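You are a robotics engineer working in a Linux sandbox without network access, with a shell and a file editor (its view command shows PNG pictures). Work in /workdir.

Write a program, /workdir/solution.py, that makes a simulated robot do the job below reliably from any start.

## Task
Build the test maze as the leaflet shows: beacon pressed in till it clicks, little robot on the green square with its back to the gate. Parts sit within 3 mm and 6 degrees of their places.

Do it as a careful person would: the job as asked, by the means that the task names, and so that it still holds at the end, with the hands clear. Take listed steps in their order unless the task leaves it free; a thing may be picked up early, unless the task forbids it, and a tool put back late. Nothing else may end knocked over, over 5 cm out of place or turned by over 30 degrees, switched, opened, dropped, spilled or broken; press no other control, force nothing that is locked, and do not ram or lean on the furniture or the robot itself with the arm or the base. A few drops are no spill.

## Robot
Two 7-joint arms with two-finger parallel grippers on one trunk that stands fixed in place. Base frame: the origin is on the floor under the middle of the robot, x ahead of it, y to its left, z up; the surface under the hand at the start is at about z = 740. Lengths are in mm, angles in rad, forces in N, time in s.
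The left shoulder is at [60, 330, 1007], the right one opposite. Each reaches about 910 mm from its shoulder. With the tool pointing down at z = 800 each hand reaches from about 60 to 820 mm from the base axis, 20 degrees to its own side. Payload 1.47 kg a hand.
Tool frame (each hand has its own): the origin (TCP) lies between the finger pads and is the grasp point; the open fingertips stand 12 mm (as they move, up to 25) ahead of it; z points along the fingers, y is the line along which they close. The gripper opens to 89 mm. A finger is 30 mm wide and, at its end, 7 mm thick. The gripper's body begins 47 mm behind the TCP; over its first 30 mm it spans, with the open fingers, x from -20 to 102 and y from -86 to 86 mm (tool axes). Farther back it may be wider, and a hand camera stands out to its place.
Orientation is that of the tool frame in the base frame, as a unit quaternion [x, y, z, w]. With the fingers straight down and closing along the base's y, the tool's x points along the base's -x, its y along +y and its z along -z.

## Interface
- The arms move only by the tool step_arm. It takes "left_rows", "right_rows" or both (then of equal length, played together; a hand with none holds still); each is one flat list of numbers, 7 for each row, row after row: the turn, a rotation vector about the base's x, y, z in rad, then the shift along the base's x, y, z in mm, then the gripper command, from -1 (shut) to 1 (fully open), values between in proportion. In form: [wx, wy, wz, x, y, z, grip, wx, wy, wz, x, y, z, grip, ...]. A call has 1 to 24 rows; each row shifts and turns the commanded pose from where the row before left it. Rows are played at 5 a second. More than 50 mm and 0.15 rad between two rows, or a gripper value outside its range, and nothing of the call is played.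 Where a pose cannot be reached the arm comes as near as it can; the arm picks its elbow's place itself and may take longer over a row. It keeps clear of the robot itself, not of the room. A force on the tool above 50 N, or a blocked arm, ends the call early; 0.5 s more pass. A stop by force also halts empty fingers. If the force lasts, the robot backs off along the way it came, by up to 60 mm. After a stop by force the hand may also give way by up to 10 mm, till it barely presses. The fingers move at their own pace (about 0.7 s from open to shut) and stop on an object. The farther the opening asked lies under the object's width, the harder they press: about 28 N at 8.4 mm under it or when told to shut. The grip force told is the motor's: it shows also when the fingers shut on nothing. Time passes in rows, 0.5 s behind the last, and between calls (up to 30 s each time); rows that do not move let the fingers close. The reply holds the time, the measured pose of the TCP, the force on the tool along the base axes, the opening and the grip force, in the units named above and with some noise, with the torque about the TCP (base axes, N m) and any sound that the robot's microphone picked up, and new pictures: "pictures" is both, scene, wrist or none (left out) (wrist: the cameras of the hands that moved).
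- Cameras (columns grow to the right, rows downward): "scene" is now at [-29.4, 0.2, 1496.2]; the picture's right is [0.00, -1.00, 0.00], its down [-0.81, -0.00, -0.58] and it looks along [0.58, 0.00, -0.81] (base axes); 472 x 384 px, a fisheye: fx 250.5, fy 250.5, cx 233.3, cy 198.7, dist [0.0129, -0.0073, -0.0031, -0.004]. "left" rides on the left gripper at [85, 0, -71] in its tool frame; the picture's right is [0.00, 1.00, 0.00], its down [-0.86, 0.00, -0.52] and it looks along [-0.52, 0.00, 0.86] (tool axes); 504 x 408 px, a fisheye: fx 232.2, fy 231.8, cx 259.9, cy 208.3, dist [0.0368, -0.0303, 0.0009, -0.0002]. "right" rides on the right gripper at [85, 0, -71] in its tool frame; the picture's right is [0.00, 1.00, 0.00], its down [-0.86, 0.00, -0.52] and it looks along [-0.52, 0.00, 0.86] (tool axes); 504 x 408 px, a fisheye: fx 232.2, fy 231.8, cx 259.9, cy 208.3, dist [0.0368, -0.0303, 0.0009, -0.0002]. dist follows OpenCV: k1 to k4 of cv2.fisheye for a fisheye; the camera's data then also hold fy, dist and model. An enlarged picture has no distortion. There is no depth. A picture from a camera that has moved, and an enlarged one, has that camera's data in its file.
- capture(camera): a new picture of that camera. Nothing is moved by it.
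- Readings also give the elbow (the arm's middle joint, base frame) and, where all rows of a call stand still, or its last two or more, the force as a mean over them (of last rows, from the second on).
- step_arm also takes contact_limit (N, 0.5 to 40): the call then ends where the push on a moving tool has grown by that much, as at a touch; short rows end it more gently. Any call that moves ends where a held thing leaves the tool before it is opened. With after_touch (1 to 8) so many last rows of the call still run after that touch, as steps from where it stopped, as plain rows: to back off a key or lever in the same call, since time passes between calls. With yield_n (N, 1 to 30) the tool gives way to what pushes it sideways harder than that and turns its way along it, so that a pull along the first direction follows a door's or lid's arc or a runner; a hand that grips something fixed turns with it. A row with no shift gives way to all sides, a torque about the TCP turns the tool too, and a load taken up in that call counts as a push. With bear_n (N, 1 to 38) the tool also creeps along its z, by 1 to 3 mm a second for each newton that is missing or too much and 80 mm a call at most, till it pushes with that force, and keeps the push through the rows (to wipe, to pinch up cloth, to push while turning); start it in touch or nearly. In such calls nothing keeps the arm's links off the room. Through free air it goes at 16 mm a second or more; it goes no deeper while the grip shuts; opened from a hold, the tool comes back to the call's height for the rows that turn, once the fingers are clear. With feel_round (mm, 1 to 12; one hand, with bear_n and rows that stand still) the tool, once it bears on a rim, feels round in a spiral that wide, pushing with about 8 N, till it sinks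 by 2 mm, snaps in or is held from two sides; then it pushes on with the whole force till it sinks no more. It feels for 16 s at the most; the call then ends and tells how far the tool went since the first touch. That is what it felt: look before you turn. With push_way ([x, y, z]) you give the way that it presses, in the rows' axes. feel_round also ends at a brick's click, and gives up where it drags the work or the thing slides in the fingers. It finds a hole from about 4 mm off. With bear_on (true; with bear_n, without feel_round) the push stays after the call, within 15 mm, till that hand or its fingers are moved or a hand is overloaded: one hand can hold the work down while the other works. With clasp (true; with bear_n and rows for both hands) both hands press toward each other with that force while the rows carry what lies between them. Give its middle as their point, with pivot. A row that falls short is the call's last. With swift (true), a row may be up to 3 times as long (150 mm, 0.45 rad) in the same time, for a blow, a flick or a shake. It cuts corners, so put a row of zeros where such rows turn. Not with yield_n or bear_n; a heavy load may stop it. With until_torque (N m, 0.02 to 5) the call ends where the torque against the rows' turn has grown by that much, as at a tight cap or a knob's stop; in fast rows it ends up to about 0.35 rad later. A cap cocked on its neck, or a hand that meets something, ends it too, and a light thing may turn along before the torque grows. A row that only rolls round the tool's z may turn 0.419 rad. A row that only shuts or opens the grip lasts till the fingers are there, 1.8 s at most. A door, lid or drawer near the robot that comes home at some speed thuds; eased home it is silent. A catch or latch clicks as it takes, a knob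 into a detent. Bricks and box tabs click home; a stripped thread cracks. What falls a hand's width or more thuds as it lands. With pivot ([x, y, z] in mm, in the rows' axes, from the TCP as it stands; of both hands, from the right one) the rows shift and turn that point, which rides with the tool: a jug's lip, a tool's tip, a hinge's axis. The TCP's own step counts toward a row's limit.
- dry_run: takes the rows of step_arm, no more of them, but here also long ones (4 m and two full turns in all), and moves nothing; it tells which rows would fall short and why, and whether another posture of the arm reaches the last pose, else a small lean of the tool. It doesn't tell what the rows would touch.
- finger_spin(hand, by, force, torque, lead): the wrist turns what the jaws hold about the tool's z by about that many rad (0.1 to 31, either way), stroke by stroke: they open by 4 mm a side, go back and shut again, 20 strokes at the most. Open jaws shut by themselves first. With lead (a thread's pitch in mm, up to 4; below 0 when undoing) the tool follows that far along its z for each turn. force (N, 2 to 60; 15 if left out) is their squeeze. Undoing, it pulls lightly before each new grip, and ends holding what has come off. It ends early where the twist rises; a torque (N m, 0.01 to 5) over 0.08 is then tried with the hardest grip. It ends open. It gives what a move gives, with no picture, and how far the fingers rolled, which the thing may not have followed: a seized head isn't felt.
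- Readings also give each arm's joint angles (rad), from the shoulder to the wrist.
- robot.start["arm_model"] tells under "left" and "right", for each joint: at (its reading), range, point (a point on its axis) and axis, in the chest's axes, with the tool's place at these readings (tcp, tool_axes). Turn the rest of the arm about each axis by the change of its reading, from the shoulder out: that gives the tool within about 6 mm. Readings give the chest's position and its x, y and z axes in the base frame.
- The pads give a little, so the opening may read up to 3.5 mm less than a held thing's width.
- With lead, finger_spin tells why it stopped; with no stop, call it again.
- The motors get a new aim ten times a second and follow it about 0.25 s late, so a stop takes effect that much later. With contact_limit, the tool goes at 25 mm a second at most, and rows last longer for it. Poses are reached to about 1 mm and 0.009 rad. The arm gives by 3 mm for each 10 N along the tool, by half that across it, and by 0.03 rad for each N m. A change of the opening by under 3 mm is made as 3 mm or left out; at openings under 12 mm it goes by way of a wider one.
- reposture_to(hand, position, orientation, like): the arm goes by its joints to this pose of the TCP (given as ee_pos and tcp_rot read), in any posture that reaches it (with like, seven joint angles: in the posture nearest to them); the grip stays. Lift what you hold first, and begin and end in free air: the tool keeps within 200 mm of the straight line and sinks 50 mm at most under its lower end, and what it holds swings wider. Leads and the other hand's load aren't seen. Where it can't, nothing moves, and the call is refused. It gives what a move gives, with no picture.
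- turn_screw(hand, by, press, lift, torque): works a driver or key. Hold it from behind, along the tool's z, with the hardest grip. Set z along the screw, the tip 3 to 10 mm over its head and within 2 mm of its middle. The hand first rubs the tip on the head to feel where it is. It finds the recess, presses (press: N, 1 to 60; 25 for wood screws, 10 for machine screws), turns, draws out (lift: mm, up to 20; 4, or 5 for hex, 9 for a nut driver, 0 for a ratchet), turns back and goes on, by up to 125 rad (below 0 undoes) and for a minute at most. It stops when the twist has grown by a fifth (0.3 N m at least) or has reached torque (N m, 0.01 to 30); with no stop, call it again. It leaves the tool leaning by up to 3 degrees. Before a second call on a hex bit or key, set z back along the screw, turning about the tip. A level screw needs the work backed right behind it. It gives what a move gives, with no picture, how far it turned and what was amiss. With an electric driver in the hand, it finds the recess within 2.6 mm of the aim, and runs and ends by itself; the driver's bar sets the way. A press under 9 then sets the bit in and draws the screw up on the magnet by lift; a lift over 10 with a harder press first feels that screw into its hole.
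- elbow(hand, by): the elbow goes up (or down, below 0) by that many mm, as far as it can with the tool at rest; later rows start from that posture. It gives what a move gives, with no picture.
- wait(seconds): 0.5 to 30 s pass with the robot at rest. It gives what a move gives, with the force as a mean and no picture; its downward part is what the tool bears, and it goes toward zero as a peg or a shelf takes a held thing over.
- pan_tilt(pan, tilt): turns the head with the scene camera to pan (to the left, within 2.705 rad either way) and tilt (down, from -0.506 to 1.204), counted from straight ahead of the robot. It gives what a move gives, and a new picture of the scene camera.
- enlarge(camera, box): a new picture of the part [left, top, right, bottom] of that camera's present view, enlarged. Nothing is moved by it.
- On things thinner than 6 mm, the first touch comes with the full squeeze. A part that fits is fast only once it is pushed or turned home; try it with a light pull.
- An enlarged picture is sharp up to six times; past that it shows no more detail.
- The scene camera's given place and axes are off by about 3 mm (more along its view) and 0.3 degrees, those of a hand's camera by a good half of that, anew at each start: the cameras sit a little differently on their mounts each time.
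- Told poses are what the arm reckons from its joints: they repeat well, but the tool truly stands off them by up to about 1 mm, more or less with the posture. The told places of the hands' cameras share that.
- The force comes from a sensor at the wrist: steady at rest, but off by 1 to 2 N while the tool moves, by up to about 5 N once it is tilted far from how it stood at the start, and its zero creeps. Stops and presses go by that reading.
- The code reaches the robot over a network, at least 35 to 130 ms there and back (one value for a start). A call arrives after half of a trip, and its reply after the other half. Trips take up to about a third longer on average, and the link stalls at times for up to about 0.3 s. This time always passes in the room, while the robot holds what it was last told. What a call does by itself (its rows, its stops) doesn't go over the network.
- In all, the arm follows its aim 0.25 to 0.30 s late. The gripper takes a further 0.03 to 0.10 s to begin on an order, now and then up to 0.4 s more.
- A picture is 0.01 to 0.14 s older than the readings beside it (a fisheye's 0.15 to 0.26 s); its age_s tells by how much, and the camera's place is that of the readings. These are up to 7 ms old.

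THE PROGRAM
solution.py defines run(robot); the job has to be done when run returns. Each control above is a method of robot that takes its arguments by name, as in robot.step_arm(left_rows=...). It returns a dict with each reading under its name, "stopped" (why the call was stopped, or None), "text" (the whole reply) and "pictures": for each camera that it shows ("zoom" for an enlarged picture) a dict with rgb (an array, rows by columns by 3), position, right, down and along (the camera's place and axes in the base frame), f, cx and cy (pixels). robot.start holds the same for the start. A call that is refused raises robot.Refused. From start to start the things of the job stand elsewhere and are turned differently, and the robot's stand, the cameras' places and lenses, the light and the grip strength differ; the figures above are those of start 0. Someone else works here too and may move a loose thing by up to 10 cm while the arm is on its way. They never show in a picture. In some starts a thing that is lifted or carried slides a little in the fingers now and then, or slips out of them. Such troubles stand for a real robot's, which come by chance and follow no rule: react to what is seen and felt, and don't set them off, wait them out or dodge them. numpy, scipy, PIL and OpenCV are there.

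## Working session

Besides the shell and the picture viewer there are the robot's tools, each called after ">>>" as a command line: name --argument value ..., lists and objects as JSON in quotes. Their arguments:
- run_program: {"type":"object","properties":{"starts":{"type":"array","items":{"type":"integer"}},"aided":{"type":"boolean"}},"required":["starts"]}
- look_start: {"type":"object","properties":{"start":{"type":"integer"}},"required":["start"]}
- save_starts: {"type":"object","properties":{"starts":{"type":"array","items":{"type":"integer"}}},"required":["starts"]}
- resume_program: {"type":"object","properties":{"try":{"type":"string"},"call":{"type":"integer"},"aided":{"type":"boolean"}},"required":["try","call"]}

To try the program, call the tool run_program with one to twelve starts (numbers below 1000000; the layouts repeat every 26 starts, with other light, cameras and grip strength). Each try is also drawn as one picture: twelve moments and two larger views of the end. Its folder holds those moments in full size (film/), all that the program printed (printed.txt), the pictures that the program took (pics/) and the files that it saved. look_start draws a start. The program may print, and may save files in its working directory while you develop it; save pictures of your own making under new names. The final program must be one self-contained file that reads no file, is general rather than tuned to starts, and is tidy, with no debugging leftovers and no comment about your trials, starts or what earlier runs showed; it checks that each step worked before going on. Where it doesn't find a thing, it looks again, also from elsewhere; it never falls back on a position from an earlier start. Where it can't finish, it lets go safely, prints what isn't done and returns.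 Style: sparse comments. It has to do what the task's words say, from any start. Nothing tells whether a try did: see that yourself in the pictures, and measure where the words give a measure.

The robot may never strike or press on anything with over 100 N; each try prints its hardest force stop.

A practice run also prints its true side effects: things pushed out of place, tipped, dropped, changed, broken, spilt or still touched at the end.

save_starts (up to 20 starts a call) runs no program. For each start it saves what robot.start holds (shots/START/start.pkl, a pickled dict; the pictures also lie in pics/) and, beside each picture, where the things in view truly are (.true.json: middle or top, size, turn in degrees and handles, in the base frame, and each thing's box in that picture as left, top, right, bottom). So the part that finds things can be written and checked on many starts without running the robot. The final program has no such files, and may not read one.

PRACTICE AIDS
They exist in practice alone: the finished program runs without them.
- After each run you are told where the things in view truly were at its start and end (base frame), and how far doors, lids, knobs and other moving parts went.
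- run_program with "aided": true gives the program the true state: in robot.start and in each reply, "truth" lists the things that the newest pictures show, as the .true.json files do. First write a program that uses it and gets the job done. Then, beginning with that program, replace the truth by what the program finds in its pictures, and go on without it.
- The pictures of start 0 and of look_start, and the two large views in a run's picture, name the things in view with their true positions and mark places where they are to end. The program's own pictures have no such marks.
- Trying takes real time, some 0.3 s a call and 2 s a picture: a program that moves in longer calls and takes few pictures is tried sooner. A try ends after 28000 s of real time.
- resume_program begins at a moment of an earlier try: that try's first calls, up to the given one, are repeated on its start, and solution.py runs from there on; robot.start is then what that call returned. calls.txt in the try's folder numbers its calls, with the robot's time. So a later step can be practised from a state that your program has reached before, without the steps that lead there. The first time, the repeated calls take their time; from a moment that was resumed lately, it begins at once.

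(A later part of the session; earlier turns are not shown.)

```bash
cd /workdir && wc -l src/*.py dev/*.py && cat src/70_job.py
```

```text
   116 src/10_geometry.py
   299 src/20_shapes.py
   373 src/30_vision.py
   150 src/40_arm.py
   331 src/45_scene.py
   158 src/50_rig.py
   334 src/60_plan.py
   649 src/70_job.py
    13 dev/ba.py
    16 dev/ba2.py
    15 dev/ba3.py
    37 dev/base.py
    19 dev/c12.py
    17 dev/c13.py
    16 dev/c14.py
    22 dev/close.py
    10 dev/d1.py
     6 dev/d2.py
    32 dev/debug.py
    21 dev/detect.py
    11 dev/ed.py
    20 dev/hand1.py
    38 dev/hand2.py
    99 dev/lib.py
     1 dev/model.py
    16 dev/mont.py
    41 dev/pfit.py
     6 dev/pfit2.py
    26 dev/plan1.py
    22 dev/plan2.py
    36 dev/t1.py
    49 dev/t2.py
    38 dev/t3.py
    12 dev/t4.py
    28 dev/t5.py
    42 dev/tri.py
    30 dev/util.py
    36 dev/wrap.py
    12 dev/x1.py
  3197 total
# ---------------------------------------------------------------- the job

WALLS = [((0, 1), (1, 1)), ((2, 0), (2, 1)), ((2, 1), (2, 2)), ((1, 2), (2, 2)), ((1, 2), (1, 3)), ((2, 3), (2, 4))]
# How far each part goes down into the board or between its posts.
ENTRY = {'post': PEG, 'beacon': PEG, 'wall': HEIGHT, 'gate': HEIGHT, 'robot': 0.0}
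# A wall's way into its grooves: shift toward the leading end, height over the posts, and that end's dip in degrees.
DIP = ((-1.5, 5.5, 4.5), (-1.5, 0.3, 4.5), (1.5, 0.3, 4.5), (1.5, -2.3, 0), (0, -5, 0))
MOST_MOVES, MOST_SETBACKS = 120, 12


def steps_of(walls):
    """The leaflet's steps: the kind of part, and its places in the board's frame from left to right."""
    slots = sorted((slot(*link) for link in walls), key=lambda pose: -pose[1, 3])
    return [('post', [frame(node(*n)) for n in sorted(HOLES, key=lambda n: n[1])]), ('beacon', [frame(SOCKET)]),
            ('wall', slots[:3]), ('wall', slots[3:]), ('robot', [frame(START + 0.7 * X)]), ('gate', [slot(*GATEWAY)])]


def spot_of(goal):
    return round(goal[0, 3]), round(goal[1, 3])


class Job:
    def __init__(self, robot):
        self.rig, self.Refused = Rig(robot), robot.Refused
        self.parked = {hand: arm.postures(pointing_down((230, 480 * arm.side, 1120), 90 * arm.side)[None])[0][0]
                       for hand, arm in self.rig.arms.items()}
        self.steps = steps_of(WALLS)
        self.scene = self.planner = self.load = self.unsure_of = None
        self.calibrated, self.presses = set(), collections.Counter()
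        self.surveyed = self.clicked = self.doubt = self.reviewed = False

    # ------------------------------------------------------------ moving

    def body(self, hand):
        """The hand and its load as boxes in the tool's frame."""
        boxes, halves = hand_boxes(self.rig.width(hand))
        if self.load and self.load.hand == hand:
            shape = SHAPES[self.load.kind]
            return np.vstack([boxes, inverse(self.load.grasp) @ shape.boxes]), np.vstack([halves, shape.halves])
        return boxes, halves

    def travel(self, hand, joints):
        """Brings an arm to a posture through free air, with the other arm out of the way."""
        for other in HANDS:
            if other != hand:
                self.park(other)
        self.go(hand, joints)

    def park(self, hand):
        if apart(self.rig.tool(hand), self.rig.arms[hand].tool(self.parked[hand])) > 20:
            self.go(hand, self.parked[hand])

    def go(self, hand, joints):
        self.rise(hand)
        for attempt in range(4):
            try:
                start = self.rig.joints(hand)
                for posture in self.planner.path(hand, start, joints, self.body(hand), self.scene.things(), not attempt):
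                    stopped = self.rig.reposture(hand, posture)
                    self.check_load()
                    if stopped:
                        raise Trouble('the arm was stopped on its way')
                return
            except self.Refused as refusal:
                log('refused', refusal)
                self.rise(hand, extra=60 * (attempt + 1))
        raise Trouble('the arm refuses the way')

    def carry(self, tool):
        """Brings the load over a pose of the tool: low and straight if the arm can, else by its joints."""
        rig, hand = self.rig, self.load.hand
        self.rise(hand)
        end = self.planner.hover(hand, tool, self.load.width, self.load)
        for track in self.planner.tracks(hand, rig.joints(hand), end, tool, self.body(hand), self.scene.things()):
            if rig.can_trace(hand, np.vstack([track, tool[None]])):
                stopped = rig.trace(hand, track, 22)
                self.check_load()
                log('  carried', stopped, apart(track[-1], rig.tool(hand)), rig.joints(hand) - end)
                if stopped:
                    raise Trouble('the arm was stopped on its way')
                if apart(track[-1], rig.tool(hand)) < 5:
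                    return
                break
            log('  dry run fails')
        log('  by joints')
        self.go(hand, end)
        rig.rest(hand, 2)
        self.check_load()

    def settle(self, hand, pose, **options):
        """Moves straight to a pose."""
        for _ in range(3):
            stopped = self.rig.glide(hand, pose, **options)
            self.check_load()
            if stopped:
                raise Trouble('the hand met something')
            if apart(pose, self.rig.aims[hand]) < 0.1:
                return
        raise Trouble('the hand fell short')

    def push(self, hand, *poses, limit, pace):
        """Moves through poses until a touch, and eases off there. Says whether it was stopped."""
        stopped = self.rig.glide(hand, *poses, pace=pace, contact_limit=limit)
        self.check_load()
        self.rig.ease(hand)
        return bool(stopped)

    def descend(self, hand, pose, limit=8.0, pace=5.0):
        """Goes over a pose and down to it along the pads, until a touch. Gives how far it stays short."""
        rig, up = self.rig, way_up(pose)
        over = shifted(pose, up * max((rig.aims[hand] - pose)[2, 3], 0) / up[2])
        if apart(over, rig.aims[hand]) > 0.3:
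            self.settle(hand, over, pace=10)
        for _ in range(3):
            before = rig.aims[hand]
            stopped = self.push(hand, pose, limit=limit, pace=pace)
            short = (rig.aims[hand] - pose)[2, 3]
            if not stopped or short < 4 or (before - rig.aims[hand])[2, 3] < 1.5:
                break
        log('  descend', bool(stopped), (rig.tool(hand) - pose)[:3, 3])
        return short

    def rise(self, hand, pace=12.0, extra=0.0):
        """Lifts the hand, along its pads, until it and its load are above all that is low."""
        tool, (boxes, halves) = self.rig.tool(hand), self.body(hand)
        lack, up = self.planner.clear_level(self.load) + extra - bottoms(tool @ boxes, halves).min(), way_up(tool)
        if lack > 5:
            stopped = self.rig.shift(hand, up * lack / up[2], pace=pace)
            self.check_load()
            if stopped or (self.rig.tool(hand) - tool)[2, 3] < lack - 20:
                raise Trouble('the hand could not rise')

    def check_load(self):
        if self.load and self.rig.width(self.load.hand) < self.rig.openings[self.load.hand] + 2:
            kind, self.unsure_of, self.load = self.load.kind, self.held()[0].middle, None
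            raise Trouble(f'the {kind} slipped out')

    # ------------------------------------------------------------ looking

    def tiles(self, camera, xs, ys, level):
        return [self.rig.look(camera, combinations(x, y, (level - 10, level + 30)))
                for x in zip(xs, xs[1:]) for y in zip(ys, ys[1:])]

    def tiled(self, camera, xs, ys, level):
        return mosaic(self.tiles(camera, xs, ys, level), level, (xs[0], xs[-1]), (min(ys), max(ys)), 0.85)

    def overview(self):
        """The whole table from the head, with both arms aside."""
        self.rig.aim_head(RNG.uniform(-0.1, 0.1) * self.doubt, 0.8)
        view = self.tiled('scene', (270, 560, 960), np.linspace(-640, 640, 5), 750)
        self.rig.gains['scene'] *= balance(view)
        return view

    def hold_camera(self, hand, eye):
        """Brings a hand's camera to about this place, looking down and outward."""
        options = combinations((0, -30, -60, -100, -150, -220), (0, -40), (0, 15, 22, 30, 38))
        tools = turn(Y, -options[:, 2]) @ pointing_down((0, 0, 0), 90 * self.rig.arms[hand].side)
        tools[:, :3, 3] = eye + options[:, :2] @ [X, Z] - (tools @ self.rig.mounts[hand])[:, :3, 3]
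        joints, cost = self.planner.reach(hand, tools, self.scene.things(), 0)
        boxes, halves = hand_boxes(FULL_OPEN)
        cost += unless(clearance(tools[:, None] @ boxes, halves, self.scene.things(), 20.0) > 19, 0)
        if not np.isfinite(cost).any():
            raise Trouble('a view is out of reach')
        self.travel(hand, joints[(cost + options @ (-1 / 100, -1 / 170, 1 / 35)).argmin()])
        self.rig.grip(hand, FULL_OPEN)

    def overlook(self, hand, eye, xs):
        """One side of the table from a hand's camera."""
        self.hold_camera(hand, eye)
        if hand not in self.calibrated and self.rig.calibrate(hand):
            self.calibrated.add(hand)
        view = self.tiled(hand, xs, self.rig.arms[hand].side * np.array((-60, 160, 380, 620)), self.scene.table + 10)
        view.mark(self.scene.fixtures + view.hand)
        self.rig.gains[hand] *= balance(view)
        view.known[:] = 0
        return view

    def find_board(self):
        for hand in HANDS:
            self.rig.reposture(hand, self.parked[hand])
        view = self.overview()
        grid = combinations(range(470, 780, 7), range(-231, 232, 7), [740 + SLAB], range(-12, 13, 3))
        board = locate('board', [view], frame(grid[:, :3]) @ turn(Z, grid[:, 3]), (3, 3, 0.1, 0.02, 0.02, 1))
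        if board is None:
            raise Trouble('the board is not to be seen')
        self.scene = Scene(board)
        self.scene.find_edges(view)
        self.scene.find_fixtures([view])
        self.planner = Planner(self.rig.arms, self.scene, self.parked)
        return view

    def survey(self):
        """Finds the fixtures and all loose parts afresh, from the head and from both hands."""
        overview = None if self.scene else self.find_board()
        scene, views = self.scene, []
        x, y, _ = scene.board.pose[:3, 3]
        elsewhere = RNG.uniform(-1, 1, 3) * (50, 90, 30) * (overview is None)
        for hand in HANDS:
            side = y / 2 + 160 * self.rig.arms[hand].side
            for eye, xs in (((x + 100, side, 440), (400, 680, 960)), ((440, side, 400), (260, 600))):
                views.append(self.overlook(hand, eye + elsewhere + scene.table * Z, xs))
        if overview is None:
            self.park(HANDS[-1])
            overview = self.overview()
        views = [overview] + views
        boards = [scene.follow_board([view], search=8) for view in views]
        sure = [board for board in boards[1::2] if board is not None]
        if not sure:
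            raise Trouble('the board does not show well')
        scene.move_board(levelled(np.mean(sure, 0)))
        scene.table = scene.board.pose[2, 3] - SLAB
        for view, board in zip(views, boards):
            if board is not None:
                view.pose = scene.board.pose @ inverse(board) @ view.pose
        scene.parts = scene.placed()
        scene.find_fixtures([views[0], views[1], views[3]])
        scene.discover(views)
        scene.trim()
        self.surveyed = True
        keep('survey', views, scene)
        log('survey', scene.board.pose[:3, 3], [f.kind for f in scene.fixtures], [(str(p), round(float(lean(p.pose))), round(float(p.quality), 2)) for p in scene.loose()])

    def inspect(self, hand, point, radius):
        view = self.rig.look(hand, around(point, radius, 40))
        keep('before', [view], self.scene, self.held(), draw=False, point=point, radius=radius)
        self.scene.update(view, point, radius, self.held())
        keep('inspect', [view], self.scene, self.held())

    def look_round(self, point):
        """Goes to see what lies round a point."""
        point = np.r_[point[:2], self.scene.table + SLAB]
        hand = HANDS[int(point[1] < 0)]
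        self.hold_camera(hand, point + (0, -70 * self.rig.arms[hand].side, 270) + RNG.uniform(-40, 40, 3) * (1, 1, 0))
        for radius in (170, 80):
            self.inspect(hand, point, radius)

    def sight_board(self, views):
        board = self.scene.follow_board(views, self.held())
        if board is not None:
            self.scene.move_board(board)

    def review(self):
        """Looks over the maze from either side. A part that isn't as it was left counts as loose again."""
        scene, unseen = self.scene, self.scene.placed()
        x, y, z = scene.board.pose[:3, 3]
        for hand in HANDS:
            if unseen:
                self.hold_camera(hand, np.array([x - 150, y + 10 * self.rig.arms[hand].side, z + 270]))
                views = self.tiles(hand, x + np.array([-140, 0, 140]), y + np.array([-180, 0, 180]), z + 10)
                self.sight_board(views)
                unseen = [part for part in unseen if not scene.seated(part, part.goal, views)]
                keep('review', views, scene)
        for part in unseen:
            part.goal = None
        self.doubt, self.reviewed = False, True

    def held(self):
        if not self.load:
            return []
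        return [Thing(self.load.kind, self.rig.tool(self.load.hand) @ inverse(self.load.grasp))]

    def measure_load(self):
        """Corrects the grasp by how the part shows between the fingers. Gives the view, if it showed well."""
        move, part, tool = self.load, self.held()[0], self.rig.tool(self.load.hand)
        view = self.rig.look(move.hand, around(part.middle, part.shape.radius + 8, part.shape.radius + 4))
        pose, share = fit_held(part, view, tool[:3, :3], self.scene.things())
        shift, twist = difference(pose, part.pose)
        log('  load', shift @ tool[:3, :3], np.degrees(twist @ tool[:3, :3]), '%.2f' % share)
        keep('load', [view], None, [Thing(part.kind, pose)], [part], self.scene)
        if share < 0.35:
            return None
        move.grasp = inverse(pose) @ tool
        return view

    # ------------------------------------------------------------ taking and setting down

    def find_again(self, kind, pose):
        """The loose part of a kind that is at about this pose, if there is one."""
        for part in self.scene.loose(kind):
            off, turned = misfit(kind, part.pose, pose)
            if off < 10 and turned < 9:
                part.pose = nearest_twin(kind, part.pose, pose)
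                return part
        if kind in self.scene.lacking():
            self.unsure_of = pose[:3, 3]
        return None

    def take(self, part, move):
        """Looks at a part from close by and takes it. Says whether it was where the move has it."""
        rig, hand, planned = self.rig, move.hand, part.pose
        self.travel(hand, self.planner.hover(hand, move.tool_at(planned), FULL_OPEN))
< truncated lines 333-376 >
...)]) > 1:
            raise Trouble('the hand met something')

    def let_go(self):
        """Opens the fingers as far as there is room, and rises. Gives the part as it was left."""
        move, part, rig = self.load, self.held()[0], self.rig
        (gap,), _ = self.planner.room(rig.tool(move.hand)[None], move.width, self.scene.things(), RELEASE_GAPS)
        self.load = None
        rig.grip(move.hand, move.width + 2 * max(gap, RELEASE_GAPS[-1][0]))
        log('  release', gap, rig.width(move.hand))
        self.scene.parts.append(part)
        self.rise(move.hand, 8)
        rig.open(move.hand)
        return part

    def set_down(self):
        """Lowers the load onto the table, if its spot is still free."""
        move, scene = self.load, self.scene
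        spot = Thing(move.kind, move.target).middle
        self.inspect(move.hand, spot, 90)
        known = self.measure_load()
        tool = move.target @ move.grasp
        free = min(part_clearance(move.kind, move.target[None], scene.parts)[0],
                   clearance((tool @ self.body(move.hand)[0])[None], self.body(move.hand)[1], scene.parts)[0]) > 3
        if not free or (self.descend(move.hand, shifted(tool, 8 * Z), 5) > 2 and known):
            self.planner.taken.append(spot)
            raise Trouble(f'something is in the way of the {move.kind}')
        self.measure_load()
        self.descend(move.hand, shifted(move.target @ move.grasp, -5 * Z), 3, 1)

    def put(self):
        move, hand, self.reviewed = self.load, self.load.hand, False
        self.carry(move.target @ move.grasp)
        if move.goal is None:
            self.set_down()
            self.inspect(hand, self.let_go().middle, 90)
        else:
            clicks = self.rig.clicks
            self.insert()
            if move.kind == 'beacon':
                self.clicked = self.rig.clicks > clicks
            self.presses[spot_of(move.goal)] = 0
            self.check_place(hand, self.let_go(), move.goal)

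    def unload(self):
        self.rise(self.load.hand)
        self.load = self.planner.unloading(self.load, self.held()[0].pose, self.scene.things())
        self.put()

    # ------------------------------------------------------------ fitting parts in

    def aim(self):
        """Holds the load just over its place, by what the hand's camera shows of both."""
        move, rig = self.load, self.rig
        for _ in range(5):
            wide = rig.look(move.hand, around((self.scene.board.pose @ move.goal)[:3, 3] + 15 * Z, 130, 20))
            close = self.measure_load()
            if close is None:
                raise Trouble(f'the {move.kind} does not show well in the hand')
            self.sight_board([wide, close])
            keep('aim', [wide], None, [self.scene.board] + self.held(), (), self.scene)
            seated = self.scene.board.pose @ move.goal @ move.grasp
            if not np.isfinite(self.planner.room(seated[None], move.width, self.scene.things(), RELEASE_GAPS)[1][0]):
                raise Trouble(f'the {move.kind} sits badly in the hand')
            pose = shifted(seated, (ENTRY[move.kind] + 5) * Z)
            log(' aim', (pose - rig.aims[move.hand])[:3, 3], np.degrees(difference(pose, rig.aims[move.hand])[1]))
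            if apart(pose, rig.aims[move.hand]) < 3:
                self.settle(move.hand, pose)
                return
            if (pose - rig.aims[move.hand])[2, 3] > 0:
                self.settle(move.hand, pose, pace=5)
            elif self.descend(move.hand, pose) > 2:
                rig.shift(move.hand, 10 * Z)
        raise Trouble(f'the {move.kind} could not be held over its place')

    def proud(self):
        """How far the load stands above its place."""
        return (self.held()[0].pose - self.scene.board.pose @ self.load.goal)[2, 3]

    def lower(self, limit):
        """Lowers the load straight into its place, until it bears."""
        hand = self.load.hand
        stopped = self.push(hand, shifted(self.rig.aims[hand], -(self.proud() + 3 + limit / 2) * Z), limit=limit, pace=2)
        log(' seat', limit, (self.held()[0].pose - self.scene.board.pose @ self.load.goal)[:3, 3], self.rig.force(hand), stopped)

    def plug_in(self):
        """Puts a peg into its hole, feeling for the hole if it lands on the rim. Says whether it is in."""
        self.lower(9)
        if self.proud() > 4:
            self.rig.rest(self.load.hand, 2, bear_n=12, feel_round=4, push_way=[0, 0, -1])
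            self.check_load()
            self.measure_load()
            log(' felt', (self.held()[0].pose - self.scene.board.pose @ self.load.goal)[:3, 3])
        return self.proud() < 4

    def slot_in(self, bias):
        """Dips one end of a wall into its groove, then levels the other into its own. Says whether it is in."""
        move = self.load
        top = self.scene.board.pose @ move.goal @ frame(HEIGHT * Z)
        end = 1 if (abs(apply(move.goal, PITCH / 2 * X[None])[0, :2]) < (PITCH, 1.5 * PITCH)).all() else -1
        way = [top @ frame((bias + shift * end, 0, z)) @ turn(Y, dip * end) @ move.grasp for shift, z, dip in DIP]
        self.push(move.hand, *way, limit=9, pace=1.5)
        self.measure_load()
        log(' dip', bias, end, (self.held()[0].pose - top)[:3, 3], lean(self.held()[0].pose), self.rig.force(move.hand))
        if self.proud() > HEIGHT - 3 or lean(self.held()[0].pose) > 3:
            return False
        for limit in (8, 13):
            if self.proud() > 2:
                self.lower(limit)
        return self.proud() < HEIGHT - 8

    def insert(self):
        """Brings the load into its place, and tries anew where it catches."""
        move = self.load
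        for bias in (0, 1.5, -1.5, 0):
            self.aim()
            if move.kind == 'robot':
                self.lower(3)
                done = self.proud() < 2.5
            else:
                done = self.plug_in() if ENTRY[move.kind] == PEG else self.slot_in(bias)
            if done:
                return
            self.doubt |= self.proud() < ENTRY[move.kind] - 3
            self.rig.shift(move.hand, (ENTRY[move.kind] + 5 - self.proud()) * Z, pace=3)
            self.check_load()
        raise Trouble(f'the {move.kind} does not go in')

    def check_place(self, hand, part, goal):
        """Notes a part as placed if the hand's camera shows it there."""
        wide = self.rig.look(hand, around(part.middle, 130, 20))
        close = self.rig.look(hand, around(part.middle, part.shape.radius + 15, part.shape.radius))
        self.sight_board([wide, close])
        keep('placed', [close], None, [Thing(part.kind, self.scene.board.pose @ goal)], (), self.scene)
        if self.scene.seated(part, goal, [close]):
            part.goal, part.pose = goal, self.scene.board.pose @ goal
        else:
            part.goal = None
            self.scene.update(wide, part.middle, 90)

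    def standing_in(self, kind, goal):
        """The part that stands in a place, home or not, if there is one."""
        place = self.scene.board.pose @ goal
        for part in self.scene.parts:
            if part.kind == kind and misfit(kind, part.pose, place)[1] < 8:
                offset = part.middle - apply(place, part.shape.middle[None])[0]
                if norm(offset[:2]) < 4 and -3 < offset[2] < max(ENTRY[kind] - 2, 3):
                    return part
        return None

    def is_home(self, part):
        return part.goal is not None and (part.kind != 'beacon' or self.clicked)

    def press_home(self, kind, goal):
        """Looks at a part that stands in its place and, unless it is home, presses on it with the shut fingers."""
        rig, planner, part = self.rig, self.planner, self.standing_in(kind, goal)
        self.presses[spot_of(goal)] += 1
        place, others = self.scene.board.pose @ goal, self.scene.things(part)
        top = (part.shape.corners[:, 2].max() + fingertip(0)) * Z
        tools = place @ pointing_down(top, np.arange(0, 360, 30))
        costs = np.array([planner.reach(hand, tools, others)[1] for hand in HANDS]) + planner.room(tools, 0, others, RELEASE_GAPS)[1]
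        if not np.isfinite(costs).any():
            raise Trouble(f'the {kind} cannot be pressed')
        k, i = np.unravel_index(costs.argmin(), costs.shape)
        hand = HANDS[k]
        self.travel(hand, planner.hover(hand, tools[i], FULL_OPEN))
        rig.grip(hand, FULL_OPEN)
        self.check_place(hand, part, goal)
        part = self.standing_in(kind, goal)
        if part and self.is_home(part):
            self.presses[spot_of(goal)] = 0
        if part is None or self.is_home(part) or kind == 'robot':
            return
        tool, clicks = self.scene.board.pose @ inverse(place @ inverse(goal)) @ tools[i], rig.clicks
        rig.grip(hand, 0)
        self.descend(hand, shifted(tool, (max((part.pose - place)[2, 3], 0) + 6) * Z))
        self.push(hand, shifted(tool, -10 * Z), limit=18, pace=1.5)
        if kind == 'beacon':
            if rig.clicks == clicks:
                rig.rest(hand, 8, bear_n=36)
            self.clicked |= rig.clicks > clicks
        log(' press', (rig.tool(hand) - tool)[:3, 3], rig.force(hand), rig.clicks - clicks)
        self.rise(hand)
        rig.open(hand)
        self.check_place(hand, part, goal)

    # ------------------------------------------------------------ the order of work

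    def open_places(self, step):
        kind, goals = step
        return [goal for goal in goals if spot_of(goal) not in [spot_of(part.goal) for part in self.scene.placed(kind)]]

    def aside(self, part):
        others = self.scene.things(part)
        picks, rests = self.planner.picks(part, others), STANDING[part.kind] + LYING[part.kind]
        return self.planner.set_asides(part.kind, picks, others, rests)[:1]

    def choose(self, step):
        """The part to move next for a step, and how."""
        scene, kind = self.scene, step[0]
        strays = [part for part in scene.loose() if scene.on_board(part)]
        for part in strays:
            moves = self.aside(part) if part.kind != kind else []
            if moves:
                return part, moves
        parts = sorted(scene.loose(kind), key=lambda part: -part.middle[1])
        for group in ([part for part in parts if part in strays], parts):
            plans = []
            for stops, part in itertools.product((0, 2), group):
                others, rank = scene.things(part), parts.index(part)
                places = [scene.board.pose @ goal for goal in self.open_places(step)]
                free = part_clearance(kind, np.array(places), [p for p in scene.loose() if p is not part], sweep=80 * Z) > 2
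                places = list(itertools.compress(places, free))
                if places:
                    moves, cost = self.planner.route(part, places[min(rank, len(places) - 1)], others, stops)
                    if moves:
                        moves[-1].goal = inverse(scene.board.pose) @ moves[-1].target
                        plans.append((cost + 3 * (rank >= len(places)), part, moves))
                        if plans[-1][0] < GOOD_MOVE + stops * EXTRA_MOVE:
                            break
            if plans:
                return min(plans, key=lambda plan: plan[0])[1:]
        for part in sorted(scene.loose(), key=lambda p: min([norm(p.middle - q.middle) for q in parts if q is not p] + [999])):
            if any(0 < norm(part.middle - other.middle) < 150 for other in parts):
                moves = self.aside(part)
                if moves:
                    return part, moves
        if parts:
            self.unsure_of = RNG.choice(parts + strays).middle
        raise Trouble(f'no way was found to bring a {kind}')

    def unfinished(self):
        """The kind and the place of a part that stands in its place but isn't known to be home."""
        for kind, goals in self.steps:
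            for goal in goals:
                part = self.standing_in(kind, goal)
                if part and not self.is_home(part) and self.presses[spot_of(goal)] < 2:
                    return kind, goal
        return None

    def advance(self):
        """Does the next thing that is due. Says whether there was any."""
        if self.load:
            self.unload()
        elif not self.surveyed:
            self.survey()
        elif self.unsure_of is not None:
            point, self.unsure_of = self.unsure_of, None
            self.look_round(point)
            self.surveyed = not self.scene.lacking()
        elif self.doubt:
            self.review()
        elif self.unfinished():
            self.press_home(*self.unfinished())
        elif any(map(self.open_places, self.steps)):
            step = next(filter(self.open_places, self.steps))
            if not self.scene.loose(step[0]):
                self.surveyed = False
                raise Trouble(f'a {step[0]} is not to be seen')
            part, moves = self.choose(step)
            log('MOVE', part, round(lean(part.pose)), [(m.hand, int(m.width), int(m.swing), round(float(m.cost), 1)) for m in moves], self.rig.now['clock'])
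            if self.take(part, moves[0]):
                self.put()
        elif not self.reviewed:
            self.review()
        else:
            return False
        return True

    def build(self):
        best, setbacks = 0, 0
        for _ in range(MOST_MOVES):
            try:
                if not self.advance():
                    return
            except (Trouble, self.Refused) as trouble:
                print(f'{str(trouble).capitalize()}.')
                setbacks += 1
                self.doubt = True
                self.surveyed &= setbacks % 4 > 0
            if self.scene and len(self.scene.placed()) > best:
                best, setbacks = len(self.scene.placed()), 0
            if setbacks > MOST_SETBACKS:
                return

    def leave(self):
        """Sets down what is still held, takes the hands away and tells what isn't done."""
        if self.scene is None:
            print('Nothing is built.')
            return
        for action in (self.unload, self.drop_low):
            if self.load:
                with contextlib.suppress(Trouble, self.Refused):
                    action()
        for hand in HANDS:
            with contextlib.suppress(Trouble, self.Refused):
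                self.park(hand)
        missing = [f'{len(self.open_places(step))} x {step[0]}' for step in self.steps if self.open_places(step)]
        if missing:
            print('Not in place: ' + ', '.join(missing) + '.')
        if not self.clicked:
            print('The beacon was not heard to click.')

    def drop_low(self):
        hand, part = self.load.hand, self.held()[0]
        self.descend(hand, shifted(self.rig.aims[hand], (self.scene.table - lowest(part.kind, part.pose)) * Z), 3, 2)
        self.let_go()


def run(robot):
    job = Job(robot)
    try:
        job.build()
    finally:
        job.leave()
```

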